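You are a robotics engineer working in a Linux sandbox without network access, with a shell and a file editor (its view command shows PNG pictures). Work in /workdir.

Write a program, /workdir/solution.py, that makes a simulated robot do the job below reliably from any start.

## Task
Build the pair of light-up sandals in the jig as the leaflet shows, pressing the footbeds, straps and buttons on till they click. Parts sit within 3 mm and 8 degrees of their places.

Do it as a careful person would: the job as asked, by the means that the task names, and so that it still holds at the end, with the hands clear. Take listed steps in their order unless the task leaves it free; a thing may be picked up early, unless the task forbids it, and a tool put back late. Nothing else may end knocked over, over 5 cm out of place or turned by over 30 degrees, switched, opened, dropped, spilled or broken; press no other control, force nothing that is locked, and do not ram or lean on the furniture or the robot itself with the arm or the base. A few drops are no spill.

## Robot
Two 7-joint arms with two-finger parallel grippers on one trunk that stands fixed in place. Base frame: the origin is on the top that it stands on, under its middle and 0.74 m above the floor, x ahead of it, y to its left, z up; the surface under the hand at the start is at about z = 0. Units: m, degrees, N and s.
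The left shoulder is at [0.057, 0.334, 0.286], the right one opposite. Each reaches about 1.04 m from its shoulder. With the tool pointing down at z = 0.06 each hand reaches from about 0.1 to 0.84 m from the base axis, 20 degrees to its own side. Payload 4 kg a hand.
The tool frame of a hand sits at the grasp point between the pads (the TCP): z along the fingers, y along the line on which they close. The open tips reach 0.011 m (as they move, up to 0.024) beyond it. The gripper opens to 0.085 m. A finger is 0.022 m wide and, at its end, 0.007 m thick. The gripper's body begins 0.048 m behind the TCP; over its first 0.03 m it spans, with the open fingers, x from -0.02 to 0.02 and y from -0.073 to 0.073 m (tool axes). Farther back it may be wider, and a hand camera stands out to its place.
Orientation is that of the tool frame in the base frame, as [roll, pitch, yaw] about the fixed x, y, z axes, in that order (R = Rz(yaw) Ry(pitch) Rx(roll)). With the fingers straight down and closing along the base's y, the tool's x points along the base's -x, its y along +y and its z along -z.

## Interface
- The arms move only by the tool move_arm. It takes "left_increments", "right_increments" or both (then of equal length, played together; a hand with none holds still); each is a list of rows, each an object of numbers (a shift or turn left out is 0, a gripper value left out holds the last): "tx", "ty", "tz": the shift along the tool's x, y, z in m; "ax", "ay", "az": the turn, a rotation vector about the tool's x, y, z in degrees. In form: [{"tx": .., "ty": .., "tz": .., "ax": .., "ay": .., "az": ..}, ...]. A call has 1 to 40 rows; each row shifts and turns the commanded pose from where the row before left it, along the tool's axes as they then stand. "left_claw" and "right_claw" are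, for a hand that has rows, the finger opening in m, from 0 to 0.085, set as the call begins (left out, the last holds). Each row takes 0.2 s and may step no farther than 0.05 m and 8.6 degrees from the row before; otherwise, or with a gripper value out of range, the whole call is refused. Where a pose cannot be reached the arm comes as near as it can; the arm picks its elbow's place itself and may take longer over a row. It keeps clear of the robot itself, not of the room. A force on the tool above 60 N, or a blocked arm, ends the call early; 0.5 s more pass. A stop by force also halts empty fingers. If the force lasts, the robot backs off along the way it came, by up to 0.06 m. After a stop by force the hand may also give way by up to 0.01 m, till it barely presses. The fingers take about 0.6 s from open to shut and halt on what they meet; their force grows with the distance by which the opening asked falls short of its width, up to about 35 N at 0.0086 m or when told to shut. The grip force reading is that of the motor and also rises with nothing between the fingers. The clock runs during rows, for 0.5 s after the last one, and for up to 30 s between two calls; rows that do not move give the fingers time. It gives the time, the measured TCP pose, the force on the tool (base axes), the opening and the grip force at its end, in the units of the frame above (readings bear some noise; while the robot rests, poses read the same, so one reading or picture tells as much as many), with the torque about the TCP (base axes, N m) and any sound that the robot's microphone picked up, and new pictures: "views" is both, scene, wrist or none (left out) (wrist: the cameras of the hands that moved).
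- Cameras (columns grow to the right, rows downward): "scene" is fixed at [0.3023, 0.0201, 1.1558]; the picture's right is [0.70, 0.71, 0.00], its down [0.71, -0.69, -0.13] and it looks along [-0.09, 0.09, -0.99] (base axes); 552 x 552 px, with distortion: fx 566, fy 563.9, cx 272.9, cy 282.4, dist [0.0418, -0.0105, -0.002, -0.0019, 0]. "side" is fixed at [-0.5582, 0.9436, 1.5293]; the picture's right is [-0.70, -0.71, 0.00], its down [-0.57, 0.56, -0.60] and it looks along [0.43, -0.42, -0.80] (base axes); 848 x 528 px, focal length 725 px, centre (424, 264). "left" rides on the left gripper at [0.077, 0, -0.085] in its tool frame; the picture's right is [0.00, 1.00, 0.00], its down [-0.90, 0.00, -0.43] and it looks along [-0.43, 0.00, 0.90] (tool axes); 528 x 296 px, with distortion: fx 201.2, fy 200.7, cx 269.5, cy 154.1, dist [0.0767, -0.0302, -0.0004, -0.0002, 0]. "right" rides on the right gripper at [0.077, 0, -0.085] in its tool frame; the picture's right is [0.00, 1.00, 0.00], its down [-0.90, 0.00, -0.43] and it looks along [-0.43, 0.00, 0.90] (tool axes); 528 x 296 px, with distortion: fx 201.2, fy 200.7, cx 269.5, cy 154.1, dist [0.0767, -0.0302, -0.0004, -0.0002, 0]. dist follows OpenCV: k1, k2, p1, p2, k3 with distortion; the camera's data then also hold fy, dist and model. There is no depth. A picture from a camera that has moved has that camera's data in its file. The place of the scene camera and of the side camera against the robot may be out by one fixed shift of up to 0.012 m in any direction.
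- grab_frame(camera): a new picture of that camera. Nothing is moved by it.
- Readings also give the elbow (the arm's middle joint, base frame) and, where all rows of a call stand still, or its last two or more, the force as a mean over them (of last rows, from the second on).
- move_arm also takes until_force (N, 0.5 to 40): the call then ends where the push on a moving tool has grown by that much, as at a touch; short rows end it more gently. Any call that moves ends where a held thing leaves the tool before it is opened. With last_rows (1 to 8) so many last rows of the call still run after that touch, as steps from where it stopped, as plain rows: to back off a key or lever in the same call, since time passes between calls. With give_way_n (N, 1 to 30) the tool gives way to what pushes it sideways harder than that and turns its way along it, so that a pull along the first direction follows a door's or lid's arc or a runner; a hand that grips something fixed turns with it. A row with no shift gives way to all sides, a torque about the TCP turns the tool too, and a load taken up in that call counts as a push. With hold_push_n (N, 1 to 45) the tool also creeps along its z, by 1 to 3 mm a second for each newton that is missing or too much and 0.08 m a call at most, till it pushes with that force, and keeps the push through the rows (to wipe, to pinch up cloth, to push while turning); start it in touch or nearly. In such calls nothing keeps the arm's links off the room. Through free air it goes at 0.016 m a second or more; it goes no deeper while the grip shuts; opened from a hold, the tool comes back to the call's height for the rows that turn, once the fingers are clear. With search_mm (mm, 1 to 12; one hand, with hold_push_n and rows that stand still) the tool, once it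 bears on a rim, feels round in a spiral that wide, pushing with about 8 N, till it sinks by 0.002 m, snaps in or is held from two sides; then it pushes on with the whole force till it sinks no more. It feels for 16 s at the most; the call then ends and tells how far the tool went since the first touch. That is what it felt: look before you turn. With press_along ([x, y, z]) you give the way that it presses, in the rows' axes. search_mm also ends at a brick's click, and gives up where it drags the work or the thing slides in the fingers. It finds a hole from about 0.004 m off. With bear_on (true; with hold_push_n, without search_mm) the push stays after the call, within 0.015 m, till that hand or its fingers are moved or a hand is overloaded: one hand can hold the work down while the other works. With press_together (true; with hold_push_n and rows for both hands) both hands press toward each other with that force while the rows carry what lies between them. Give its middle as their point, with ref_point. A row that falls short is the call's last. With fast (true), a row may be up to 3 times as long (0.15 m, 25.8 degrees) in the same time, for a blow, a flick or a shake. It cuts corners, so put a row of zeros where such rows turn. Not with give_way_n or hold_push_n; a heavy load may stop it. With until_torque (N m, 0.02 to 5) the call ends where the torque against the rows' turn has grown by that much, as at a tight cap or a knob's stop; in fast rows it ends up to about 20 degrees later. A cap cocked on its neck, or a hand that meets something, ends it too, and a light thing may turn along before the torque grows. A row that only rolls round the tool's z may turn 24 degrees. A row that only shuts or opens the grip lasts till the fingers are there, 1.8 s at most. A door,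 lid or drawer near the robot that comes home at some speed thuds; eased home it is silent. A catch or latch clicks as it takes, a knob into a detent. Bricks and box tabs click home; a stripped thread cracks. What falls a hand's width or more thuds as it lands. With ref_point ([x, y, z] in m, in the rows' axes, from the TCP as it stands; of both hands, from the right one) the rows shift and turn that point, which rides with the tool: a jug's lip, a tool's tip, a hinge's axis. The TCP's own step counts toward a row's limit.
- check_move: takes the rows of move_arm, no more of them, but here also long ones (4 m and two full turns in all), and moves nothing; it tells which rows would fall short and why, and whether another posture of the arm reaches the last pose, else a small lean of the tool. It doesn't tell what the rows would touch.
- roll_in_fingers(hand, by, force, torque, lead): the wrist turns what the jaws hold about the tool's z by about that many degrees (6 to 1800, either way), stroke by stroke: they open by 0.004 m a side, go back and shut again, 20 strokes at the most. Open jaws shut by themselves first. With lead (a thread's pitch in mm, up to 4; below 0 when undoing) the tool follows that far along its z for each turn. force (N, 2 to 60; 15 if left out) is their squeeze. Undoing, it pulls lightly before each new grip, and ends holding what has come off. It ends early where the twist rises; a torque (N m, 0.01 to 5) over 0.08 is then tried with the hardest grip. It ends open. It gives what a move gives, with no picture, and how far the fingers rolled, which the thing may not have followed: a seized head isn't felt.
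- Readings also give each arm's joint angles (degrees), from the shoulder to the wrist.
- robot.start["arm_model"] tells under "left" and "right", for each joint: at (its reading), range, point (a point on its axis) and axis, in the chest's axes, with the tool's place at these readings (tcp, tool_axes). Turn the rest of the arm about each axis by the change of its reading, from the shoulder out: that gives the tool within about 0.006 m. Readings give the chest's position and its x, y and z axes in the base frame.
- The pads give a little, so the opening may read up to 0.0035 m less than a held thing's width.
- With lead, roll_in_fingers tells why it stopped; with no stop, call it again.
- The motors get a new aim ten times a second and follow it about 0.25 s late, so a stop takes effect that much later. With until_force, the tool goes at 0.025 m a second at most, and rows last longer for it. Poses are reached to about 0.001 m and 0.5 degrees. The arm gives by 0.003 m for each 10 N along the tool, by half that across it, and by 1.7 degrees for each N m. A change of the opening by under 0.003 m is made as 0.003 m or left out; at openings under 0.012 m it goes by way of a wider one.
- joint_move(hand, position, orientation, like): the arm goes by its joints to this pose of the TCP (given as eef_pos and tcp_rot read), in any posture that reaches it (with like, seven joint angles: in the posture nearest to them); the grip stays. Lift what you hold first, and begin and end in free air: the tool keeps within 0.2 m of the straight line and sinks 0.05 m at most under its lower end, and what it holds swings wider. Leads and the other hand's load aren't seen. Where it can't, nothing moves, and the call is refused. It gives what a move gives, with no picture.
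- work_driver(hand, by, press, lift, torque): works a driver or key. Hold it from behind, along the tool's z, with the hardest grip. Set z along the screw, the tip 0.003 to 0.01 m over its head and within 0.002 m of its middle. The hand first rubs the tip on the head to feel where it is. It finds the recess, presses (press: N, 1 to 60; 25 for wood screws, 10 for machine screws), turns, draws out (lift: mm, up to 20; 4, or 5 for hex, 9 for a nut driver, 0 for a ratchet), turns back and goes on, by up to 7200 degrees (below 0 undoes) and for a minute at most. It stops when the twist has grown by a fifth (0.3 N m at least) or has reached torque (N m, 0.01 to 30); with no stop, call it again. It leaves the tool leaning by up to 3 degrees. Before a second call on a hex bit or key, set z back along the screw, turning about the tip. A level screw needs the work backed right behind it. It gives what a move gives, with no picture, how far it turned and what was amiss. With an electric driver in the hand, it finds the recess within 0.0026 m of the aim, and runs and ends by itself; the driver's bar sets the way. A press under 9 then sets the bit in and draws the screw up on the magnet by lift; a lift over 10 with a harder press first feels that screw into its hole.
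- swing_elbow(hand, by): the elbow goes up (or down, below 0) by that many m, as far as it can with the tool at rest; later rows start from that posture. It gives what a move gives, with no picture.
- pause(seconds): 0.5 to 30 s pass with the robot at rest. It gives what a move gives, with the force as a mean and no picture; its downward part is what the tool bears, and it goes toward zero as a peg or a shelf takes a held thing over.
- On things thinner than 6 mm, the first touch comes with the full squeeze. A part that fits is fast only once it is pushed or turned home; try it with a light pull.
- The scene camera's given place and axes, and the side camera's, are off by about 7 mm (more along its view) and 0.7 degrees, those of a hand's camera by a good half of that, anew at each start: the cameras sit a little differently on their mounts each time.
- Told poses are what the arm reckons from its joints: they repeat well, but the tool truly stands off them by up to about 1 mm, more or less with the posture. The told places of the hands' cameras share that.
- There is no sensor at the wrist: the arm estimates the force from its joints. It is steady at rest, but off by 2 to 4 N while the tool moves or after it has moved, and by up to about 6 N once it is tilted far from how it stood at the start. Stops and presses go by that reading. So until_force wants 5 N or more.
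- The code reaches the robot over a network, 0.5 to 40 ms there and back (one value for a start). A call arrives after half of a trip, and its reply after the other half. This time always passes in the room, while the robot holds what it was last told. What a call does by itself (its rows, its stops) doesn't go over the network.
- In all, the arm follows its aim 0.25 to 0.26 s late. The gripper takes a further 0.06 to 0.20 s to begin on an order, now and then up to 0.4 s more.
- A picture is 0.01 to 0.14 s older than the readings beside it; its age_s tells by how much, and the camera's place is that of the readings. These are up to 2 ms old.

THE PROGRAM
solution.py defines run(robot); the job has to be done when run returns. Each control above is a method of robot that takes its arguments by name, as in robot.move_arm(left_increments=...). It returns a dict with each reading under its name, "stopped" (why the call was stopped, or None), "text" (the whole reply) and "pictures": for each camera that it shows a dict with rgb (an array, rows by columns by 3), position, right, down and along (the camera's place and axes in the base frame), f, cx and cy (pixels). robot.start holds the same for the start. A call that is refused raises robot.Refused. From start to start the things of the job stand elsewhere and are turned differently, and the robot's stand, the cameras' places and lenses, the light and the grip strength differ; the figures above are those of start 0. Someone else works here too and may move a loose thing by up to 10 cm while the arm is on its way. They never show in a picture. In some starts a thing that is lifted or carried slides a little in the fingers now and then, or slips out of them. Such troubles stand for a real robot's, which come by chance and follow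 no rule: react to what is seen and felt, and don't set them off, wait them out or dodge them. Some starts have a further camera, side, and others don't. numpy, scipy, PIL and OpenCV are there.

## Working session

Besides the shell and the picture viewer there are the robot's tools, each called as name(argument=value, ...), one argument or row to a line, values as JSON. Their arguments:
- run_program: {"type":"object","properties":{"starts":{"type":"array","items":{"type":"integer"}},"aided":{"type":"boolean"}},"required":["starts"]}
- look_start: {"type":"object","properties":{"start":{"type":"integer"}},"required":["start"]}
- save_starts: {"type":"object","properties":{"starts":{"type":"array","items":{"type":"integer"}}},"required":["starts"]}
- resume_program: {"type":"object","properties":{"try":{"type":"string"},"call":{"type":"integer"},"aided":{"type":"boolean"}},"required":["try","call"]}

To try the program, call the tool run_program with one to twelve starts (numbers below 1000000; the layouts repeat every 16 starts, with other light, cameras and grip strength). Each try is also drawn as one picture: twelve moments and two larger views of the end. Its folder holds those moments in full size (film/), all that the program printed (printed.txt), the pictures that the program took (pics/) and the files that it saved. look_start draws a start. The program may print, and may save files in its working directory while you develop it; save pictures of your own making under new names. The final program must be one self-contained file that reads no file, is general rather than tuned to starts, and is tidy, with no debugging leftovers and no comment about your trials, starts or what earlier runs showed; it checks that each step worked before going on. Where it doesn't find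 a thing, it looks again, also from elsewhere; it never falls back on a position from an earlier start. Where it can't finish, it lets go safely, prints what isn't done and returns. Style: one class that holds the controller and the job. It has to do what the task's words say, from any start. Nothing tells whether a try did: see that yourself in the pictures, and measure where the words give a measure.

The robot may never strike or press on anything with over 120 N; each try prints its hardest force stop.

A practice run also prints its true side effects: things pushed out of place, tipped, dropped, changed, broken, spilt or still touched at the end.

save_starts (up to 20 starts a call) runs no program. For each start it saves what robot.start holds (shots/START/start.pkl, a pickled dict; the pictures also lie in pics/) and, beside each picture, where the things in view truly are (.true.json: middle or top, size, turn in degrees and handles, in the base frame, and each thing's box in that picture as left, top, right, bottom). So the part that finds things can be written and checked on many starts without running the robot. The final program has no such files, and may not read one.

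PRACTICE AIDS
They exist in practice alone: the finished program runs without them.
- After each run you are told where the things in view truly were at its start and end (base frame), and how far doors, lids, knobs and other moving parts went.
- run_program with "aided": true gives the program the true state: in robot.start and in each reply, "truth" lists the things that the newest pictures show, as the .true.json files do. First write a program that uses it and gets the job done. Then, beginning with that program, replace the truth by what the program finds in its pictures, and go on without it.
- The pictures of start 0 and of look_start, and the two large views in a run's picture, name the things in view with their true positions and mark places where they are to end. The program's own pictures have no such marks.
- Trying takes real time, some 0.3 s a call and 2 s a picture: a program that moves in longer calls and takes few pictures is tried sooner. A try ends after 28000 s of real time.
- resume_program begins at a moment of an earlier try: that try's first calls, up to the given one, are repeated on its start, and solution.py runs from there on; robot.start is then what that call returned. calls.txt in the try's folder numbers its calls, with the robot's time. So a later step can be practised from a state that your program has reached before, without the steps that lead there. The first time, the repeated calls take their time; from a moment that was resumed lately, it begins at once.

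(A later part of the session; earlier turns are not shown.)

```bash
cd /workdir; cat src/1_head.py src/2_class.py src/3_motion.py
```

```text
"""Builds the pair of light-up sandals in the jig, in the order of the leaflet.

Poses are 4x4 matrices in metres; the parts' models are written in millimetres. The jig's and the
parts' frames have x to the wearer's right, y toward the toes and z up from their underside.
"""
import itertools
import math

import cv2
import numpy as np
from scipy.interpolate import CubicSpline
from scipy.spatial import cKDTree
from scipy.spatial.transform import Rotation

SIDES = ("left", "right")
X, Y, Z = np.eye(3)
STEPS = ("{} outsole", "light module", "arch shank", "ball cushion", "{} footbed", "toe strap", "instep strap",
         "heel strap", "round button", "flower button")
OPEN = 0.085
STIFFNESS = 2500.0  # N/m along the tool
PAD_STIFFNESS = 25000.0
TRAVEL_FLOOR = 0.105  # above everything on the bench and in the jig
LIFT = 0.11
MARGIN = 0.003  # between each open finger and the part
LEAST_STROKE = 0.0032  # of the fingers
SQUEEZE = 0.011  # by which the opening asked for falls short of the part
LEANS = (-38, 56)  # how far the hand can lean with its finger tips at the bench
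CAMERA = np.array([[0.0, -0.9028, -0.43, 0.0768], [1.0, 0.0, 0.0, 0.0], [0.0, -0.43, 0.9028, -0.0845], [0, 0, 0, 1]])

# Hue and half its range in degrees, least saturation.
PAINTS = {"red": (2, 9, 0.5), "orange": (17, 14, 0.55), "yellow": (46, 11, 0.5), "green": (124, 22, 0.35),
          "teal": (181, 16, 0.45), "blue": (232, 26, 0.3), "pink": (339, 14, 0.3), "brown": (31, 9, 0.4)}
LABELS = ["none", "dark", "light", "hidden", *PAINTS]
HIDDEN = LABELS.index("hidden")
TINTS = np.float32([0 * Z, Z, 0 * Z, 0 * Z] + [(math.cos(math.radians(hue)), math.sin(math.radians(hue)), 0)
                                               for hue, _, _ in PAINTS.values()])
# The range of hues and the least saturation by which parts are first noticed, and the score that they must reach.
FAMILIES = {"brown": (23, 40, 0.33, 0.55), "warm": (205, 27, 0.18, 0.38), "yellow": (38, 70, 0.35, 0.4),
            "green": (95, 155, 0.2, 0.3), "teal": (165, 200, 0.35, 0.5), "dark": (0, 0, 0, 0.62)}

SOLE = np.array([
    (3.0, -87.7), (15.2, -83.9), (25.2, -75.1), (30.5, -63.1), (31.3, -50.3), (31.0, -38.1), (30.6, -26.1),
    (31.8, -12.6), (32.3, 0.2), (33.9, 12.1), (38.3, 25.8), (38.9, 39.0), (39.0, 51.2), (35.9, 63.3), (28.2, 73.7),
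    (18.0, 81.0), (6.3, 85.6), (-6.0, 87.6), (-18.5, 87.4), (-29.9, 81.8), (-36.7, 70.2), (-39.1, 56.7), (-39.2, 44.2),
    (-39.0, 30.7), (-36.9, 20.0), (-32.9, 7.3), (-32.4, -8.0), (-29.8, -20.1), (-27.7, -30.7), (-30.8, -41.9),
    (-31.4, -54.1), (-29.7, -66.9), (-21.7, -79.1), (-9.8, -86.3), (3.0, -87.7)])
NEST_X = {"left": -53.36, "right": 53.36}
NEST_FLOOR, JIG_TOP, JIG_HALF = 10.6, 15.0, (110.0, 105.0)
SOLE_TOP, BED_FLOOR = 17.9, 14.0
LEAFLET_TILT = 60


# ---------------------------------------------------------------- geometry

def turn(axis, degrees):
    return Rotation.from_rotvec(np.multiply.outer(np.radians(degrees), axis)).as_matrix()


def frame(place=(0, 0, 0), rot=None, yaw=0.0):
    pose = np.eye(4)
    pose[:3, :3], pose[:3, 3] = turn(Z, yaw) if rot is None else rot, place
    return pose


def nudge(delta):
    return frame(delta[:3], Rotation.from_rotvec(delta[3:]).as_matrix())


def twist(pose):
    return np.r_[pose[:3, 3], Rotation.from_matrix(pose[:3, :3]).as_rotvec()]


def inv(pose):
    return np.linalg.inv(pose)


def raised(pose, by):
    return frame(by * Z) @ pose


def carry(pose, points):
    return points @ pose[:3, :3].T + pose[:3, 3]


def twins(kind, pose):
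    """All the poses in which a part of this kind lies as it does in the given one."""
    return [pose @ frame(yaw=yaw) for yaw in range(0, 360, kind["period"])]


def heading(pose):
    return math.degrees(math.atan2(pose[1, 0], pose[0, 0]))


def down(yaw, lean=0.0):
    """Tool pointing down with its camera looking along yaw; leaning forward lifts the camera."""
    return turn(Z, yaw) @ np.diag([-1.0, 1.0, -1.0]) @ turn(Y, lean)


def wrap(degrees, period=360.0):
    return (degrees + period / 2) % period - period / 2


def length(v):
    return np.sqrt(np.einsum("...i,...i", v, v))


def unit(v):
    return v / np.maximum(length(v), 1e-12)[..., None]


def segment_distance(points, a, b):
    t = np.clip(((points - a) * np.subtract(b, a)).sum(-1) / (np.subtract(b, a) ** 2).sum(-1), 0, 1)
    return length(points - a - t[..., None] * np.subtract(b, a))


def best_of(results):
    return max(results, key=lambda result: result[0])


def middle_of(image):
    moments = cv2.moments(image)
    return np.array([moments["m10"], moments["m01"]]) / moments["m00"]


def tip_reach(opening):
    """How far the finger tips stand beyond the TCP at this opening."""
    return np.sqrt(0.0575 ** 2 - (opening / 2 - 0.0055) ** 2) - 0.0333


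def tip_height(tool, width):
    """Height of the lowest point of the round finger tips as they straddle something of this width."""
    corners = itertools.product((-0.0063, 0.0063), np.multiply((-1, 1), width / 2 + MARGIN + 0.008), [tip_reach(width)])
    return carry(tool, np.array(list(corners)) - 0.0047 * Z)[:, 2].min() - 0.0047


def upright_lean(grip):
    """The lean of the hand at which a part in this grip stands upright."""
    return math.degrees(math.atan2(grip[0, 2], -grip[2, 2]))


def middle(kind, pose):
    return carry(pose, kind["middle"])


def is_small(kind):
    return np.ptp(kind["model"]["dots"]) < 0.045


def on_bench(pose):
    return pose[2, 2] > 0.9999 and abs(pose[2, 3]) < 0.001


# ---------------------------------------------------------------- models

def circle(radius, count=24):
    angle = np.arange(count) * 2 * np.pi / count
    return np.c_[np.cos(angle), np.sin(angle)] * np.reshape(radius, (-1, 1))


def oblong(width, depth, corner=0.0):
    """Counter-clockwise outline of a rectangle with round corners."""
    angle = np.radians(np.add.outer([0, 90, 180, 270], [0, 30, 60, 90] if corner else [45]).ravel())
    signs = np.repeat([[1, 1], [-1, 1], [-1, -1], [1, -1]], len(angle) // 4, axis=0)
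    return signs * (np.array([width, depth]) / 2 - corner) + corner * np.c_[np.cos(angle), np.sin(angle)]


def grown(outline, by):
    sides = unit(np.roll(outline, -1, 0) - outline)
    along = unit(sides + np.roll(sides, 1, 0))
    return outline + by * np.c_[along[:, 1], -along[:, 0]] / (along * sides).sum(1, keepdims=True)


def level(outline, z):
    return np.c_[outline, np.full(len(outline), z)]


def skin(rings, labels):
    """Faces between successive counter-clockwise rings; labels is broadcast over (ring, corner)."""
    rings = np.array(rings)
    turned = np.roll(rings, -1, axis=1)
    quads = np.stack([rings[:-1], turned[:-1], turned[1:], rings[1:]], 2)
    codes = np.vectorize(LABELS.index)(np.broadcast_to(labels, quads.shape[:2]))
    return quads.reshape(-1, 4, 3), codes.ravel()


def prism(outline, low, high, label, bevel=0.0, spine=None):
    """Upright prism; its ends are fanned out from the spine, by default from the middle."""
    spine = np.tile(outline.mean(0), (len(outline), 1)) if spine is None else spine
    rings = [level(spine, low), level(outline, low), level(outline, high - bevel)]
    rings += [level(grown(outline, -bevel), high)] if bevel else []
    return skin(rings + [level(spine, high)], label)


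def shape(solids, rims=()):
    """A model: solids with labelled faces, and rims that have the darker side on their left."""
    quads, labels = (np.concatenate(column) for column in zip(*solids))
    keys = [tuple(corner) for corner in np.round(quads.reshape(-1, 3) * 1000).astype(int)]
    ends = [keys[i - i % 4 + (i + 1) % 4] for i in range(len(keys))]
    owner = {pair: i // 4 for i, pair in enumerate(zip(keys, ends))}
    twins = np.array([owner.get(pair, i // 4) for i, pair in enumerate(zip(ends, keys))]).reshape(-1, 4)
    lines = np.concatenate([np.stack([rim, np.roll(rim, -1, 0)], 1) for rim in rims] + [np.zeros((0, 2, 3))])
    edges = np.concatenate([np.stack([quads, np.roll(quads, -1, 1)], 2).reshape(-1, 2, 3), lines])
    dots = (edges[:, :1] + np.linspace(0, 1, 12)[:, None] * np.diff(edges, axis=1)).reshape(-1, 3)
    dots = dots[np.unique(np.round(dots / 2.5), axis=0, return_index=True)[1]]
    return dict(quads=quads / 1000, labels=labels, twins=twins, rims=lines / 1000, dots=dots / 1000)


def squashed(model, grip, share):
    """The model as it looks in this grip when the fingers have squeezed it to a share of its width."""
    squeeze = inv(grip) @ np.diag([1, share, 1, 1]) @ grip
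    return dict(model, **{key: carry(squeeze, model[key]) for key in ("quads", "rims", "dots")})


def sole_outline(side, by=0.0):
    points = CubicSpline(np.arange(len(SOLE)), SOLE, bc_type="periodic")(np.arange(0, len(SOLE) - 1, 0.5))
    points = grown(points, by)
    return points if side == "right" else points[::-1] * [-1, 1]


def sole_spine(outline):
    return np.c_[np.zeros(len(outline)), outline[:, 1].clip(-55, 50)]


def jig_shape():
    solids = []
    for side, x in NEST_X.items():
        rim = sole_outline(side, 0.64)
        rings = [level(grown(rim, 8), JIG_TOP), level(rim, JIG_TOP), level(rim, NEST_FLOOR),
                 level(sole_spine(rim), NEST_FLOOR)]
        solids.append(skin(np.array(rings) + [x, 0, 0], [["dark"], ["dark"], ["light"]]))
    plate = np.stack(np.meshgrid(np.linspace(-1, 1, 60), np.linspace(-1, 1, 60)), -1).reshape(-1, 2)
    plate = level(plate[abs(plate).max(1) > 0.9] * JIG_HALF, JIG_TOP)
    lugs = [level(oblong(16, 24, 6) + [x, -85], 10) for x in (-118, 118)]
    return dict(shape(solids), dots=np.vstack([plate, *lugs]) / 1000,
                plate=shape([prism(oblong(*np.multiply(JIG_HALF, 2), 6), 0, JIG_TOP, "dark")]))


def pockets():
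    """Outlines of the light's, the shank's and the cushion's pocket."""
    return [oblong(21.4, 28.4, 3) + [0, -56.6], oblong(13.3, 39.4, 3) + [0, -11.1], circle(17.77, 32) + [0, 41.5]]


def outsole_shape(side, filled=0):
    """The outsole's rims, without those of the pockets that are filled."""
    slots = [oblong(13.6, 4.6) + [0, -83.2]]
    for x, y, span in ((34.14, 39.4, 17.6), (27.1, -3.0, 17.6), (26.7, -53.6, 13.6)):
        slots += [oblong(4.6, span) + [sign * x, y] for sign in (-1, 1)]
    rims = [level(pocket, BED_FLOOR) for pocket in pockets()[filled:]] + [level(slot, SOLE_TOP) for slot in slots]
    outline = sole_outline(side)
    return shape([prism(outline, 0, BED_FLOOR - 0.5, "hidden", spine=sole_spine(outline))],
                 rims + [level(outline[::-1], SOLE_TOP)])


def outsole_colours(side):
    """What shows of the outsole's brown layer: its underside and the floors of its pockets."""
    outline = sole_outline(side)
    return shape([skin([level(sole_spine(outline), 0), level(outline, 0)], "brown"),
                  *(prism(grown(pocket, -2), 9, 10, "brown") for pocket in pockets())])


def footbed_shape(side):
    outline = sole_outline(side, -9.45)
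    return shape([prism(outline, 0, 9.65, "teal", 0.8, sole_spine(outline))])


def bow(half_span, foot, knee, crown, power):
    """Points and outward normals of an arch on two straight legs, from its right foot to its left."""
    angle = np.linspace(0, np.pi, 19)
    x, rise = np.sign(np.cos(angle)) * abs(np.cos(angle)) ** power, abs(np.sin(angle)) ** power
    points = np.vstack([[half_span, foot], np.c_[half_span * x, knee + (crown - knee) * rise], [-half_span, foot]])
    along = unit(np.gradient(points, axis=0))
    along[:2], along[-2:] = (0, 1), (0, -1)
    return points, np.c_[along[:, 1], -along[:, 0]]


def band(path, outward, wide, widths, bead, body, trim):
    """A strap along a path, with a piping of radius `bead` on both edges."""
    angle = np.radians([-40, 0, 45, 90, 135, 180, 220])
    rings = []
    for point, out, width in zip(path, outward, widths):
        half = np.c_[bead * np.cos(angle), width / 2 - bead + bead * np.sin(angle)]
        half[[0, -1], 0] = 1.62, -1.62
        section = np.vstack([half, -half])
        rings.append(point + section[:, :1] * out + section[:, 1:] * wide)
    return skin([np.tile(path[0], (14, 1)), *rings, np.tile(path[-1], (14, 1))], ([trim] * 6 + [body]) * 2)


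def arch_shape(half_span, crown, boss, stud, body, trim):
    points, outward = bow(half_span, 10.2, 17.2, crown, 0.85)
    widths = 19.2 + 4.7 * (points[:, 1] - 10.2) / (crown - 10.2)
    return shape([band(np.insert(points, 1, 0, 1), np.insert(outward, 1, 0, 1), Y, widths, 1.9, body, trim),
                  prism(circle(7.5, 16), crown, boss, body), prism(circle(3.05, 16), boss, stud, "light", 1.0),
                  *(prism(oblong(3.2, 15.9) + [x, 0], 0, 10.2, body) for x in (-half_span, half_span))])


def heel_shape():
    points, outward = bow(26.72, -18.8, -10.1, 17.0, 1.0)
    legs = [oblong(3.2, 12.1) + [x, 12.75] for x in (-26.72, 26.72)] + [oblong(12.1, 3.2) + [0, -17]]
    return shape([band(level(-points, 37.6), level(outward, 0), Z, np.full(len(points), 20.2), 1.1, "orange", "blue"),
                  *(prism(leg, 0, 29.5, "orange") for leg in legs)])


def light_shape():
    marks = [circle(6.5), oblong(9, 3.4) + [0, 10.1], oblong(9, 3.4) - [0, 10.1]]
    return shape([prism(oblong(20, 27, 3.1), 0, 8.55, "green", 0.7), prism(circle(6.5), 8.55, 8.7, "light")],
                 [level(mark[::-1], 8.7) for mark in marks])


def flower_shape():
    angle = np.radians(wrap(np.arange(48) * 7.5, 60))
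    petals = circle(6.35 * np.cos(angle) + np.sqrt(4.66 ** 2 - (6.35 * np.sin(angle)) ** 2), 48)
    return shape([prism(petals, 5.3, 9.5, "yellow"), prism(circle(7.5), 0, 5.3, "yellow"),
                  prism(circle(3.5), 9.5, 10, "light")])


def leaflet_print():
    """How dark the leaflet's print is, against its mean, in squares of 5 mm from its lower left corner."""
    sheet = np.zeros((60, 84), np.float32)
    for row, column in itertools.product(range(3), range(4)):
        ink = 1.6 if (row, column) in ((2, 0), (0, 2), (0, 3)) else 1
        cv2.ellipse(sheet, (11 + 21 * column, round(7.6 + 17.6 * row)), (8, 5), 0, 0, 360, ink, -1)
    sheet[2:15, 67:81], sheet[54:58, 2:62] = 1.6, 0.6
    return sheet - sheet.mean()


def finger_shape(opening):
    """The two pads in the tool's frame, with the links behind them."""
    half, tip = 500 * opening + 0.35, 1000 * tip_reach(opening) - 0.9
    solids = []
    for sign in (-1, 1):
        inner, outer = sorted([sign * half, sign * (half + 7.7)])
        quads, labels = prism(oblong(21.9, 37, 4.7) + [0, tip - 18.5], inner, outer, "dark")
        solids += [(quads[..., [0, 2, 1]] * [1, -1, 1], labels),
                   prism(oblong(28, 40) + [0, sign * (half + 20)], -70, tip - 33, "hidden"),
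                   prism(oblong(18, 14) + [0, sign * (half + 12)], -40, tip - 14, "hidden")]
    return shape(solids)


def part_kinds():
    """What the program knows of each kind of part, by name.

    seat: its (y, z) on the outsole. entry, inside: how far above its seat it first meets the sandal, and is surely
    past the rim. period: the turn after which it looks the same. grip: where the finger tips are while they fit it.
< truncated lines 344-443 >
..., :3, 3] = points[-1] - moved[:, :3, :3] @ point
        return np.stack(points, 1), np.stack(axes, 1), moved @ arm["tool"]

    def postures(self, hand, tools, swivel, branch):
        """Joint angles for many tool poses, each with its elbow swivel and shoulder branch, and which exist."""
        def zyz(m, sign):
            return (np.arctan2(sign * m[:, 1, 2], sign * m[:, 0, 2]), sign * np.arccos(np.clip(m[:, 2, 2], -1, 1)),
                    np.arctan2(sign * m[:, 2, 1], -sign * m[:, 2, 0]))

        arm = self.arms[hand]
        upper, fore, wrist = arm["links"]
        span = tools[:, :3, 3] - wrist * tools[:, :3, 2] - arm["shoulder"]
        for _ in range(3):
            out, far = unit(span), np.clip(length(span), 0.15, upper + fore - 0.004)[:, None]
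            ahead = (upper ** 2 - fore ** 2 + far ** 2) / (2 * far)
            above = unit(Z - out[:, 2:] * out)
            side = np.cos(swivel)[:, None] * above + np.sin(swivel)[:, None] * np.cross(out, above)
            first = (ahead * out + np.sqrt(upper ** 2 - ahead ** 2) * side) / upper
            second = (far * out - upper * first) / fore
            hinge = unit(np.cross(first, second))
            frames = [np.stack([np.cross(hinge, link), hinge, link], 2) for link in (first, second)]
            hand_turn = frames[1].transpose(0, 2, 1) @ tools[:, :3, :3] @ arm["upright"].T
            q = arm["sign"] * np.stack([*zyz(frames[0], branch), np.arccos(np.clip((first * second).sum(1), -1, 1)),
                                        *zyz(hand_turn, 1)], 1)
            miss = (tools - self.chain(arm, q)[2])[:, :3, 3]
            span = span + miss
        return q, length(miss) < 0.003

    @staticmethod
    def nimbleness(q):
        """Roughly how many radians these postures are from one in which the arm loses a direction of motion."""
        shoulder, wrist = np.sin(q[..., 1]), np.sin(q[..., 5])
        return np.minimum.reduce([np.hypot(shoulder, 0.4 * np.cos(q[..., 2])), np.hypot(shoulder, wrist),
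                                  np.hypot(wrist, 0.4 * np.cos(q[..., 4])), 0.7 * abs(q[..., 3])])

    # ------------------------------------------------------------ clearance

    def balls(self, hand, q, opening):
        """The arm as balls: 6 on the upper arm, 5 on the forearm, then the hand with its camera and load."""
        joints, _, tools = self.chain(self.arms[hand], q)
        share = np.linspace(0, 1, 6)[:, None]
        upper = joints[:, 1:2] * (1 - share) + joints[:, 3:4] * share
        fore = joints[:, 3:4] * (1 - share[1:]) + joints[:, 5:6] * share[1:]
        body = [(0, side * y, z, r) for side in (-1, 1) for y, z, r in ((0.012, -0.045, 0.017), (0.002, -0.011, 0.011))]
        body += [(0, 0, -0.25, 0.042), (0, 0, -0.2, 0.044), (0, 0, -0.15, 0.044), (0, 0, -0.1, 0.04),
                 (0.082, 0, -0.096, 0.022), (0.055, 0, -0.115, 0.02), (-0.04, 0, -0.125, 0.028)]
        for side in (-1, 1):
            body += [(0.05, side * 0.022, -0.165, 0.028), (0, side * 0.05, -0.062, 0.024)]
        if self.held and self.held["hand"] == hand:
            dots = self.held["kind"]["model"]["dots"]
            body += [(*dot, 0.002) for dot in carry(self.held["grip"], dots[::len(dots) // 16 + 1])]
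        body, opening = np.array(body), np.reshape(opening, (-1, 1, 1))
        centres = np.tile(body[:, :3], (len(q), 1, 1))
        centres[:, :4] += np.sign(body[:4, :3]) * Y * opening / 2 + Z * tip_reach(opening)
        centres = centres @ tools[:, :3, :3].transpose(0, 2, 1) + tools[:, None, :3, 3]
        radii = np.r_[0.06, 0.05, 0.047, 0.047, 0.05, 0.062, 0.046, 0.044, 0.04, 0.04, 0.052, body[:, 3]]
        return np.concatenate([upper, fore, centres], 1), radii

    def room_gap(self, points, columns=SIDES):
        """Distance from the walls, the leaflet, the boxes behind it, the camera pole and the arms' columns."""
        across, ahead, z = np.moveaxis(carry(inv(self.jig), points), -1, 0)
        along, behind, _ = np.moveaxis(carry(inv(self.leaflet), points), -1, 0)
        before = carry(frame(rot=turn(X, -LEAFLET_TILT)), np.stack([along, behind, z], -1))[..., 2]
        leaflet = np.maximum.reduce([before - 0.008, abs(along) - 0.222, z - 0.275])
        gaps = [0.615 - across, 0.48 - ahead, leaflet, np.maximum(0.31 - ahead, z - 0.13),
                segment_distance(points, -0.05 * Z, 0.04 * Z) - 0.05,
                segment_distance(points, (-0.06, 0, 0.09), (0.05, 0, 0.09)) - 0.033,
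                segment_distance(points, (0.016, 0, 0.1), (-0.2, 0, 0.9)) - 0.022]
        shoulders = [self.arms[hand]["shoulder"] for hand in columns]
        return np.minimum.reduce(gaps + [segment_distance(points, top * [1, 1, 0], top) - 0.048 for top in shoulders])

    def clearance(self, hand, q, opening, floor):
        """Least distance of each posture from the room, a level floor, itself and the other arm at rest."""
        centres, radii = self.balls(hand, q, opening)
        other = self.other(hand)
        gaps = np.c_[self.room_gap(centres[:, :9], [other]), self.room_gap(centres[:, 9:])]
        others, other_radii = self.resting[other]
        gaps = np.minimum.reduce([gaps, centres[..., 2] - floor,
                                  (length(centres[:, :, None] - others[0]) - other_radii).min(2) - 0.005])
        own = length(centres[:, 10:, None] - centres[:, None, :3]) - radii[:3]
        gaps[:, 10:] = np.minimum(gaps[:, 10:], own.min(2))
        return (gaps - radii)[:, 1:].min(1)

    def rank(self, hand, paths, opening, floor=-0.05):
        """For each path of tool poses: its cost, infinite if the arm can't follow it, and the posture to begin in."""
        paths, opening = np.array(paths), np.broadcast_to(opening, len(paths))
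        swivels = np.radians([0, -12, 12, -26, 26, -42, 42, -60, 60])
        index, swivel, branch = (v.ravel() for v in np.meshgrid(np.arange(len(paths)), swivels, [1, -1]))
        cost, first, limits = 1.5 * swivel ** 2, None, self.arms[hand]["range"]
        costs, starts = np.full(len(paths), np.inf), np.zeros((len(paths), 7))
        for step in range(paths.shape[1]):
            q, keep = self.postures(hand, paths[index, step], swivel, branch)
            first = q if first is None else first
            slack = np.degrees(np.minimum(q - limits[:, 0], limits[:, 1] - q))
            keep &= (slack.min(1) > 2) & (slack[:, ::2].min(1) > 8) & (abs(q - first).max(1) < 1.2)
            keep &= self.nimbleness(q) > 0.14
            gap = np.zeros(len(q))
            if keep.any():
                gap[keep] = self.clearance(hand, q[keep], opening[index[keep]], floor)
            keep &= gap > 0.006
            if not keep.any():
                return costs, starts
            cost = cost + 0.5 * (6 * np.exp(-gap.clip(0) / 0.01) + np.exp(-slack.min(1).clip(0) / 5)
                                 + 3 * np.exp(-self.nimbleness(q) / 0.12))
            index, swivel, branch, first, cost = (v[keep] for v in (index, swivel, branch, first, cost))
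        cost = cost + 0.05 * abs(first - self.joints(hand)).sum(1)
        order = np.argsort(-cost)
        costs[index[order]], starts[index[order]] = cost[order], first[order]
        return costs, starts

    def route(self, hand, goal, direct):
        """Postures that lead to the goal by straight joint moves through free air, or None."""
        arm, start, opening = self.arms[hand], self.joints(hand), self.opening(hand)
        ends = self.clearance(hand, np.array([start, goal]), opening, TRAVEL_FLOOR - 0.02)

        def free(a, b):
            q = np.linspace(a, b, int(abs(b - a).max() / 0.05) + 3)
            places, need = self.chain(arm, q)[2][:, :3, 3], np.full(len(q), 0.02)
            if (segment_distance(places, places[0], places[-1] + 1e-6).max() > 0.16
                    or places[:, 2].min() < places[[0, -1], 2].min() - 0.035
                    or self.nimbleness(q).min() < min(0.22, self.nimbleness(q[[0, -1]]).min() - 0.01)):
                return False
            for end, gap in zip((start, goal), ends):
                need = np.minimum(need, gap - 0.004 + 0.02 * abs(q - end)[:, :6].max(1))
            return (self.clearance(hand, q, opening, TRAVEL_FLOOR - 0.02) >= need).all()

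        if direct and free(start, goal):
            return [goal]
        spread = np.array([0.5, 0.35, 0.4, 0.35, 0.3, 0.3, 0.6])
        heads, tails = [], []
        for attempt in range(800):
            via = start + self.random.uniform() * (goal - start)
            via = np.clip(via + self.random.normal(0, spread) * min(0.15 + attempt / 100, 1.5),
                          arm["range"][:, 0] + 0.1, arm["range"][:, 1] - 0.1)
            if (self.nimbleness(via) < 0.25 or self.chain(arm, via[None])[2][0, 2, 2] > -0.5
                    or self.clearance(hand, via[None], opening, TRAVEL_FLOOR)[0] < 0.02):
                continue
            head, tail = free(start, via), free(via, goal)
            if head and tail:
                return [via, goal]
            if attempt > 40 and (head or tail):
                for far in (tails if head else heads)[-6:]:
                    if free(via, far):
                        return [via, far, goal] if head else [far, via, goal]
                (heads if head else tails).append(via)
        return None

    # ------------------------------------------------------------ moving

    @staticmethod
    def other(hand):
        return SIDES[1 - SIDES.index(hand)]

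    def tool(self, hand):
        rot = Rotation.from_euler("xyz", self.reading[hand + "_tcp_rot"], degrees=True).as_matrix()
        return frame(self.reading[hand + "_eef_pos"], rot)

    def joints(self, hand):
        return np.radians(self.reading[hand + "_joint angles"])

    def opening(self, hand):
        return min(max(self.reading[hand + "_gripper_width"], 0.0), OPEN)

    def note(self, *words):
        print(f"[{self.reading['time']:.0f} s]", *words)

    def arrive(self, hand, pose):
        """Take in the end of a move to this pose; gives the reason if it was stopped, raises if the load is gone."""
        self.aim[hand] = self.tool(hand) if self.reading["stopped"] else pose
        self.clicked |= any(sound in str(self.reading.get("heard")) for sound in ("snap", "click"))
        if self.held:
            self.feel_load()
            if "left the tool" in str(self.reading["stopped"]):
                raise RuntimeError("it has slid in the fingers")
        return self.reading["stopped"]

    def travel(self, hand, tool, posture):
        """Go through free air to a tool pose in the given posture; tells whether the arm got there."""
        if self.active not in (None, hand):
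            self.park(self.active)
        self.active = hand
        for attempt in range(2):
            way = self.route(hand, posture, direct=attempt == 0)
            if way is None:
                break
            try:
                for q, pose in zip(way, [*self.chain(self.arms[hand], np.array(way))[2][:-1], tool]):
                    self.reading = self.robot.joint_move(
                        hand=hand, position=pose[:3, 3].tolist(), like=np.degrees(q).tolist(),
                        orientation=Rotation.from_matrix(pose[:3, :3]).as_euler("xyz", degrees=True).tolist())
                    if self.arrive(hand, pose):
                        raise RuntimeError("the arm was stopped on its way: " + self.reading["stopped"])
                return True
            except self.robot.Refused:
                continue
        return False

    def reach(self, hands, paths, extra=0.0, floor=-0.05, openings=None):
        """Travel to the start of the cheapest path that one of the hands can follow; gives hand and path or None."""
        options = []
        for hand, more in zip(hands, np.broadcast_to(extra, (len(hands), len(paths)))):
            costs, starts = self.rank(hand, paths, self.opening(hand) if openings is None else openings, floor)
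            costs = costs + more + 0.4 * (hand != self.active)
            options += [(costs[i], hand, i, starts[i]) for i in np.flatnonzero(np.isfinite(costs))]
        for _, hand, index, posture in sorted(options, key=lambda option: option[0])[:12]:
            if openings is not None and self.clearance(hand, posture[None], self.opening(hand), floor)[0] < 0.01:
                self.move(hand, claw=min(openings[index], self.opening(hand)), rest=3)
            if self.travel(hand, paths[index][0], posture):
                return hand, index
        return None

    def park(self, hand):
        """Hold the hand high in front of its own column, out of the other arm's way."""
        base = self.arms[hand]["shoulder"] * [1, 1, 0]
        spots = [[frame(base + turn(Z, bearing) @ [ahead, 0, height], down(bearing + 180, lean))]
                 for ahead, height, lean in ((0.385, 0.66, 50), (0.27, 0.45, 0)) for bearing in (0, -20, 20)]
        self.reach([hand], spots, extra=2 * np.arange(len(spots)))
        self.resting[hand] = self.balls(hand, self.joints(hand)[None], OPEN)
        self.active = None

    def play(self, hand, poses, claw=None, **how):
        """Take the commanded pose through these poses, one row each; gives the reason if the call was stopped."""
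        rows = []
        for last, pose in zip([self.aim[hand], *poses], poses):
            step = twist(inv(last) @ pose)
            rows.append(dict(zip(("tx", "ty", "tz", "ax", "ay", "az"), [*step[:3], *np.degrees(step[3:])])))
        how[hand + "_increments"] = [{key: float(value) for key, value in row.items()} for row in rows]
        if claw is not None:
            how[hand + "_claw"] = float(np.clip(claw, 0, OPEN))
        self.reading = self.robot.move_arm(**how)
        return self.arrive(hand, poses[-1])

    def move(self, hand, goal=None, step=0.02, rest=0, **how):
        """Take the commanded pose to the goal along a straight line, then stand still for `rest` rows."""
        start = self.aim[hand]
        way = np.zeros(6) if goal is None else twist(inv(start) @ goal)
        count = min(math.ceil(max(length(way[:3]) / step, length(way[3:]) / 0.1, 1)), 40 - rest)
        poses = [start @ nudge(way * (k + 1) / count) for k in range(count)]
        return self.play(hand, poses + poses[-1:] * rest, **how)

    def lag(self, hand):
        """How far the tool is held up above its commanded pose."""
        return (self.tool(hand) - self.aim[hand])[2, 3]

    def sink(self, hand, goal):
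        """Go down to the goal in small steps, steering by the readings; tells whether nothing held the tool up."""
        height = (self.aim[hand] - goal)[2, 3]
        count = max(round(height / 0.0016), 1)
        for _ in range(count):
            miss = twist(inv(self.tool(hand)) @ goal) * [1, 1, 0, 0, 0, 1]
            self.move(hand, raised(self.aim[hand] @ nudge(0.6 * miss.clip(-0.005, 0.005)), -height / count))
            if self.lag(hand) > 0.0019:
                return False
        return True
```

```bash
cd /workdir; sed -n 340,392p src/1_head.py; cat src/2_class.py; sed -n 1,25p src/3_motion.py
```

```text
    """What the program knows of each kind of part, by name.

    seat: its (y, z) on the outsole. entry, inside: how far above its seat it first meets the sandal, and is surely
    past the rim. period: the turn after which it looks the same. grip: where the finger tips are while they fit it.
    handles: the middles of the faces by which it can be fetched. force: how hard it is pushed home in the grip; inlays
    get no push. top: (y, z) and opening of the finger tips to press on it or, for an inlay, on it and its rim."""
    def kind(model, family, seat, heights, period, grips, force, top, **more):
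        grips = [(np.array(grip[:3]) / 1000, grip[3] / 1000, grip[4]) for grip in grips]
        paints = [LABELS[label] for label in set(model["labels"]) if LABELS[label] in PAINTS]
        ends = np.array([model["dots"].min(0), model["dots"].max(0)])
        return dict(model=model, colours=model, family=family, paints=paints, middle=ends.mean(0), period=period,
                    seat=np.array([0, *seat]) / 1000, entry=heights[0] / 1000, inside=heights[1] / 1000, grip=grips[0],
                    handles=grips[1:], force=force, clicks=force > 10, top=np.array(top) / 1000) | more

    def slab(outline, height, paint, bevel):
        return shape([prism(outline, 0, height, paint, bevel)])

    def arch(half_span, crown, boss, stud, body, trim, y):
        grips = [(0, 0, crown - 10.8, 23.8, 0), (0, 0, crown - 2.8, 23.8, 0), (0, 0, 18, 2 * half_span + 3.2, 90),
                 *((x, 0, 9, 3.6, 90) for x in (-half_span, half_span))]
        model = arch_shape(half_span, crown, boss, stud, body, trim)
        return kind(model, "warm", (y, 7.9), (10, 3), 180, grips, 26, (0, stud, 0))

    heel_wall = [(*(turn(Z, angle) @ [0, -26, 37] + 10 * Y), 5.5, angle) for angle in range(-60, 61, 30)]
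    kinds = {
        "light module": kind(light_shape(), "green", (-56.6, 5), (9, 6), 180,
                             [(0, 4, 4, 20, 90), (0, 0, 4.3, 20, 90), (0, 0, 4.3, 27, 0)], 0, (0, 9, 15)),
        "arch shank": kind(slab(oblong(12, 38, 2.7), 8.6, "dark", 1.4), "dark", (-11.1, 5), (9, 6), 180,
                           [(0, 0, 4, 12, 90), (0, 0, 4.3, 38, 0), *((0, y, 4.3, 12, 90) for y in (0, -12, 12))],
                           0, (0, 9, 6), reversible=True),
        "ball cushion": kind(slab(circle(17, 32), 8.6, "pink", 1.3), "warm", (41.5, 5), (9, 6), 30,
                             [(0, 0, 4, 34, 90), (0, 0, 4.3, 34, 90)], 0, (0, 9, 26), reversible=True),
        "toe strap": arch(34.15, 41.9, 44.3, 48.6, "orange", "blue", 39.4),
        "instep strap": arch(27.15, 52.8, 55.4, 59.5, "blue", "orange", -3),
        "heel strap": kind(heel_shape(), "warm", (-66.3, 7.9), (10, 3), 360,
                           [(0, 10, 28, 56.7, 90), (0, 11, 33, 56.7, 90), *heel_wall], 26, (4, 47.7, 45)),
        "round button": kind(slab(circle(7.8), 10.4, "red", 0.6), "warm", (-3, 63.3), (4.1, 1.1), 30,
                             [(0, 0, 3, 15.6, 90), (0, 0, 5.2, 15.6, 90)], 26, (0, 10.4, 0), stud="instep strap"),
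        "flower button": kind(flower_shape(), "yellow", (39.4, 52.2), (4.3, 1.3), 60,
                              [(0, 0, 3, 20.3, 0), (0, 0, 7.4, 20.3, 0), (0, 0, 7.4, 22, 90)],
                              26, (0, 10, 0), stud="toe strap")}
    for side in SIDES:
        kinds[side + " outsole"] = kind(
            outsole_shape(side), "brown", (0, 0), (JIG_TOP - NEST_FLOOR, 1.4), 360,
            [(0, -3, 8, 65.5, 90), (0, -3, 11, 65.5, 90), *((x, -11, 16, 25.5, 90) for x in (-19.5, 19.5))],
            4, (-3, SOLE_TOP, 52), paints=["brown"], colours=outsole_colours(side))
        kinds[side + " footbed"] = kind(
            footbed_shape(side), "teal", (0, BED_FLOOR), (SOLE_TOP - BED_FLOOR, 0.9), 360,
            [(0, -5, 4.8, 47, 90), (0, -5, 4.8, 47, 90), (0, 40, 4.8, 59, 90), (0, -50, 4.8, 44, 90)],
            26, (-5, 9.65, 0))
    return {name: dict(kind, name=name) for name, kind in kinds.items()}


class Cobbler:
    def __init__(self, robot):
        self.robot = robot
        self.troubles = (RuntimeError, ArithmeticError, ValueError, robot.Refused)
        self.reading = robot.start
        self.random = np.random.default_rng(0)
        self.held = None
        self.straddle = OPEN
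        self.clicked = False
        self.active = None
        self.arms = {hand: self.read_arm(hand) for hand in SIDES}
        self.aim = {hand: self.tool(hand) for hand in SIDES}
        self.resting = {hand: self.balls(hand, self.joints(hand)[None], OPEN) for hand in SIDES}
        self.mount = {hand: inv(self.aim[hand]) @ self.told_camera(robot.start["pictures"][hand]) for hand in SIDES}
        self.kinds = part_kinds()
        self.jig_model = jig_shape()
        self.jig = None
        self.leaflet = None
        self.loose = []
        self.sandals = {side: {} for side in SIDES}
        self.cells = np.array([(x, y, 0) for x in np.arange(-0.6, 0.61, 0.03) for y in np.arange(-0.33, 0.31, 0.03)])
        self.unseen = np.where((abs(self.cells[:, 0]) < 0.58) & (abs(self.cells[:, 1]) < 0.26), 1.0, 0.1)
        self.interest = np.ones(len(self.cells))
        self.last_place = None
        self.fallen = False
        self.doubted = 0 * Z  # the way up in which a part has turned out not to lie
        self.shunned = []
        self.hindrance = None

    # ------------------------------------------------------------ kinematics

    def read_arm(self, hand):
        model = self.robot.start["arm_model"][hand]
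        chest = np.array(self.robot.start["chest position"])
        arm = dict(at=np.radians(model["at"]), range=np.radians(model["range"]), point=model["point"] + chest,
                   axis=unit(np.array(model["axis"])), tool=frame(model["tcp"] + chest, self.tool(hand)[:3, :3]))
        arm["range"][2] = -1.4, 1.4  # beyond this the shoulder passes its singular posture
        joints, axes, tool = (v[0] for v in self.chain(arm, np.zeros((1, 7))))
        return dict(arm, upright=tool[:3, :3], sign=np.sign([axes[i, 2 - i % 2] for i in range(7)]),
                    shoulder=np.array([*joints[0, :2], joints[1, 2]]),
                    links=np.diff([*joints[[1, 3, 5], 2], tool[2, 3]]))

    @staticmethod
    def chain(arm, q):
        """Places and axes of the joints, and the tool's pose, for many postures."""
        moved, points, axes = np.tile(np.eye(4), (len(q), 1, 1)), [], []
        for i, (point, axis) in enumerate(zip(arm["point"], arm["axis"])):
            points.append(moved[:, :3, :3] @ point + moved[:, :3, 3])
            axes.append(moved[:, :3, :3] @ axis)
            moved[:, :3, :3] = moved[:, :3, :3] @ turn(axis, np.degrees(q[:, i] - arm["at"][i]))
            moved[:, :3, 3] = points[-1] - moved[:, :3, :3] @ point
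        return np.stack(points, 1), np.stack(axes, 1), moved @ arm["tool"]

    def postures(self, hand, tools, swivel, branch):
```

```bash
cd /workdir; cat src/4_vision.py
```

```text
    # ------------------------------------------------------------ pictures

    @staticmethod
    def told_camera(picture):
        axes = np.array([picture[key] for key in ("right", "down", "along")], float).T
        return frame(picture["position"], Rotation.from_matrix(axes).as_matrix())

    def as_view(self, name, picture):
        rgb = picture["rgb"].astype(np.float32)
        flat = rgb[:int(len(rgb) * 0.6):3, ::3].reshape(-1, 3)
        grey = flat[(np.ptp(flat, axis=1) < 0.25 * flat.max(1)) & (flat.min(1) > 50) & (flat.max(1) < 235)]
        cast = np.median(grey / grey.mean(1, keepdims=True), axis=0) if len(grey) > 500 else np.ones(3)
        view = dict(name=name, rgb=(rgb / cast).astype(np.float32), hiders=[], camera=self.told_camera(picture),
                    focal=np.array([picture["f"], picture.get("fy", picture["f"])]),
                    centre=np.array([picture["cx"], picture["cy"]]), dist=np.array(picture.get("dist", [0.0] * 5)))
        if name in SIDES:
            tool = self.tool(name)
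            view.update(tool=tool, camera=tool @ self.mount[name], hiders=[(finger_shape(self.opening(name)), tool)])
            if self.held and self.held["hand"] == name:
                view["hiders"].append((self.held["model"], tool @ self.held["grip"]))
        return view

    def look(self, camera):
        return self.as_view(camera, self.robot.grab_frame(camera=camera)["pictures"][camera])

    @staticmethod
    def pixels(view, points):
        """Picture coordinates of points given in the camera's frame."""
        x, y = np.moveaxis(points[..., :2] / np.maximum(points[..., 2:], 1e-3), -1, 0)
        k1, k2, p1, p2, _ = view["dist"]
        r2 = np.minimum(x * x + y * y, 2.5)
        gain = 1 + k1 * r2 + k2 * r2 ** 2
        u = x * gain + 2 * p1 * x * y + p2 * (r2 + 2 * x * x)
        v = y * gain + p1 * (r2 + 2 * y * y) + 2 * p2 * x * y
        return np.stack([u, v], -1) * view["focal"] + view["centre"]

    def project(self, view, points):
        return self.pixels(view, carry(inv(view["camera"]), points))

    def on_level(self, view, spots, z):
        """The points at height z that these spots of the picture show."""
        rays = np.zeros((*spots.shape[:-1], 3)) + Z
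        for _ in range(8):
            rays[..., :2] += (spots - self.pixels(view, rays)) / view["focal"]
        rays, eye = rays @ view["camera"][:3, :3].T, view["camera"][:3, 3]
        return eye + rays * (z - eye[2]) / np.minimum(rays[..., 2:], -0.05)

    def sample(self, view, image, points):
        """What the image, which goes with this view, has at these points of the room."""
        return cv2.remap(np.float32(image), np.float32(self.project(view, points))[None], None, cv2.INTER_NEAREST)[0]

    @staticmethod
    def likeness(rgb, paint):
        """From 0 to 1: how well each colour fits the paint."""
        hue, span, least = PAINTS[paint]
        hsv = cv2.cvtColor(rgb.reshape(-1, 1, 3), cv2.COLOR_RGB2HSV).reshape(rgb.shape)
        saturation = hsv[..., 1] * hsv[..., 2] / (hsv[..., 2] + 15)
        return (np.clip(0.5 + (span - abs(wrap(hsv[..., 0] - hue))) / 6, 0, 1)
                * np.clip(0.5 + (saturation - least) / 0.25, 0, 1))

    @staticmethod
    def facing(quads):
        normal = np.cross(quads[:, 2] - quads[:, 0], quads[:, 3] - quads[:, 1])
        return (normal * quads.mean(1)).sum(1) < -1e-14

    def draw(self, view, things, window=None, zoom=1):
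        """Label picture of (model, pose) pairs; window is (left, top, width, height)."""
        left, top, width, height = window or (0, 0, *view["rgb"].shape[1::-1])
        canvas = np.zeros((height * zoom, width * zoom), np.uint8)
        quads = np.concatenate([carry(inv(view["camera"]) @ pose, model["quads"]) for model, pose in things])
        labels = np.concatenate([model["labels"] for model, _ in things])
        shown = np.flatnonzero(self.facing(quads) & (quads[..., 2].min(1) > 0.005))
        corners = (self.pixels(view, quads).clip(-3000, 3000) - [left - 0.5, top - 0.5]) * zoom - 0.5
        corners = np.round(corners * 16).astype(np.int32)
        for i in shown[np.argsort(-length(quads[shown].mean(1)))]:
            cv2.fillConvexPoly(canvas, corners[i], int(labels[i]), shift=4)
        return canvas

    # ------------------------------------------------------------ fitting models to edges

    @staticmethod
    def first_hit(quads, labels, rays):
        """Label and depth of the nearest face along each ray; all in the camera's frame, rays at unit depth."""
        corners = np.concatenate([quads[:, [0, 1, 2]], quads[:, [0, 2, 3]]])
        solid = abs(np.linalg.det(corners)) > 1e-13
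        if not solid.any():
            return np.zeros(len(rays), int), np.full(len(rays), np.inf)
        inverse = inv(corners[solid]).astype(np.float32)
        a, b, c = (rays.astype(np.float32) @ inverse[:, :, k].T for k in range(3))
        nearness = (a + b + c) * ((a >= 0) & (b >= 0) & (c >= 0))
        nearest, most = nearness.argmax(1), nearness.max(1)
        return np.where(most > 0, np.tile(labels, 2)[solid][nearest], 0), 1 / np.maximum(most, 1e-6)

    def outline(self, view, model, pose, others):
        """Points on the edges that the model shows, their directions, and the labels on their two sides.

        The poses of the model and of the others, which may hide it, are in the camera's frame."""
        quads, labels = carry(pose, model["quads"]), model["labels"]
        front = self.facing(quads)
        drawn = (front & (labels != HIDDEN))[:, None] & (~front[model["twins"]]
                                                         | (labels[model["twins"]] < labels[:, None]))
        lines = np.stack([model["quads"], np.roll(model["quads"], -1, 1)], 2)[drawn]
        lines, solid_count = np.concatenate([lines, model["rims"]]), len(lines)
        ends = carry(pose, lines)
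        spans = length(np.diff(self.pixels(view, ends), axis=1)[:, 0]) * (ends[..., 2].min(1) > 0.02)
        marks = np.r_[0, np.cumsum(np.minimum(spans, 400))]
        stations = np.arange(0.7, marks[-1], max(1.5, marks[-1] / 450))
        which = np.searchsorted(marks, stations) - 1
        share = ((stations - marks[which]) / np.diff(marks)[which])[:, None]
        points = lines[which, 0] * (1 - share) + lines[which, 1] * share
        along = unit(lines[which, 1] - lines[which, 0])
        seen, ahead = carry(pose, points), carry(pose, points + 1e-4 * along)
        rays = seen / seen[:, 2:]
        across = np.cross(unit(ahead / ahead[:, 2:] - rays), Z) / view["focal"][0]
        quads, labels = [quads[front]], [labels[front]]
        for other, other_pose in others:
            faces = carry(other_pose, other["quads"])
            quads.append(faces[self.facing(faces)])
            labels.append(np.full(len(quads[-1]), HIDDEN))
        probes = np.concatenate([rays + k * across for k in (0.03, -0.03, 1.6, -1.6)])
        hit, depth = (v.reshape(4, -1) for v in self.first_hit(np.concatenate(quads), np.concatenate(labels), probes))
        is_rim, covered = which >= solid_count, depth < seen[:, 2] - 0.0007
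        keep = ~covered[:2].any(0) & ~(covered & (hit == HIDDEN)).any(0)
        hit[hit == HIDDEN] = 0
        keep &= np.where(is_rim, ~covered.any(0), (hit[0] != hit[1]) & (hit[0] == hit[2]) & (hit[1] == hit[3]))
        at = self.pixels(view, seen)
        keep &= ((at > 3) & (at < np.array(view["rgb"].shape[1::-1]) - 4)).all(1)
        sides = np.where(is_rim, [[LABELS.index("dark")], [0]], hit[:2]).T
        return points[keep], along[keep], sides[keep]

    def match(self, view, model, pose, others, radius):
        """Find the model's edges in the picture, at most radius pixels from where this pose puts them."""
        points, along, sides = self.outline(view, model, pose, others)
        at = self.pixels(view, carry(pose, points))
        tangent = unit(self.pixels(view, carry(pose, points + 1e-4 * along)) - at)
        normal = np.c_[-tangent[:, 1], tangent[:, 0]]
        if not len(points):
            return points, at, normal, 0
        steps = np.arange(-radius - 2, radius + 2.1, 0.5)
        spots = (at[:, None] + steps[:, None] * normal[:, None]).astype(np.float32)
        profile = sum(cv2.remap(view["rgb"], spots + np.float32(k * tangent[:, None]), None, cv2.INTER_CUBIC,
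                                borderMode=cv2.BORDER_REPLICATE) for k in (-0.7, 0, 0.7)).clip(0) / 3
        grey = profile.mean(2)
        shade, tint = np.log(grey + 12), profile - grey[..., None]
        sharpness, chroma = abs(grey[:, 2:] - grey[:, :-2]), length(tint[:, 2:] - tint[:, :-2])
        strength = np.zeros_like(grey[:, 4:-4])
        for code in set(sides.ravel()) - {0}:
            for side, sign in ((0, 1), (1, -1)):
                rows = sides[:, side] == code
                if LABELS[code] not in PAINTS:
                    rows &= sides.max(1) < HIDDEN
                    rise = shade[rows, 5:-3] - shade[rows, 3:-5]
                    strength[rows] = rise * sign * (5 if LABELS[code] == "dark" else -5)
                elif rows.any():
                    fit = self.likeness(profile[rows], LABELS[code])
                    step = np.clip(sign * (fit[:, 1:-7] - fit[:, 7:-1]), 0, 1)
                    strength[rows] = np.maximum(strength[rows], step * chroma[rows, 3:-3] / 25)
                    sharpness[rows] = chroma[rows]
        peaks = np.where(sharpness[:, 3:-3] >= np.maximum(sharpness[:, 2:-4], sharpness[:, 4:-2]), strength, 0)
        best = (np.sqrt(peaks.clip(0)) * np.exp(-0.5 * (steps[4:-4] / radius) ** 2)).argmax(1)
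        rows = np.arange(len(best))
        before, peak, after = (sharpness[rows, best + k] for k in (2, 3, 4))
        offset = steps[best + 4] + 0.25 * (after - before) / np.maximum(2 * peak - before - after, 1e-6)
        found = peaks[rows, best] > 0.25
        return points[found], (at + offset[:, None] * normal)[found], normal[found], len(points)

    def adjust(self, scene, sigma, radii):
        """Parameters at which the scene's edges meet those in the pictures, and the share of its edges that do.

        scene(parameters) lists (view, camera, model, pose, others); sigma is how far each parameter may stray."""
        delta = np.zeros(len(sigma))
        for radius in radii:
            matches = [self.match(view, model, inv(camera) @ pose, [(m, inv(camera) @ p) for m, p in others], radius)
                       for view, camera, model, pose, others in scene(delta)]
            count = sum(len(points) for points, *_ in matches)
            if count < 6:
                return delta, 0.0

            def misses(d):
                return np.concatenate([
                    ((self.pixels(view, carry(inv(camera) @ pose, points)) - at) * normal).sum(1)
                    for (view, camera, _, pose, _), (points, at, normal, _) in zip(scene(d), matches)])

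            now, change = misses(delta), np.zeros(len(sigma))
            slopes = np.stack([(misses(delta + 1e-5 * axis) - now) / 1e-5 for axis in np.eye(len(sigma))], 1)
            for scale in (0.6, 0.4, 0.25, 0.18, 0.18, 0.18):
                weight = 500 * len(matches) / max(count, 40) / (1 + ((now + slopes @ change) / (scale * radius)) ** 2)
                change = -np.linalg.solve((slopes.T * weight) @ slopes + np.diag(sigma ** -2),
                                          (slopes.T * weight) @ now + delta / sigma ** 2)
            delta = delta + change
        return delta, (abs(misses(delta)) < 0.7).sum() / sum(expected for *_, expected in matches)

    def fit(self, view, model, pose, spread, radii=(5, 3, 2), pivot=None, others=()):
        """Pose at which the model meets the picture, and how well it does.

        spread is how far it may shift (mm) and turn (degrees), along and about the axes of the pivot."""
        pivot = frame(pose[:3, 3]) if pivot is None else pivot
        rest, others = inv(pivot) @ pose, [*others, *(hider for hider in view["hiders"] if hider[0] is not model)]
        sigma = np.r_[np.array(spread[:3]) / 1000, np.radians(spread[3:])] + 1e-7
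        delta, quality = self.adjust(lambda d: [(view, view["camera"], model, pivot @ nudge(d) @ rest, others)],
                                     sigma, radii)
        return pivot @ nudge(delta) @ rest, quality
```

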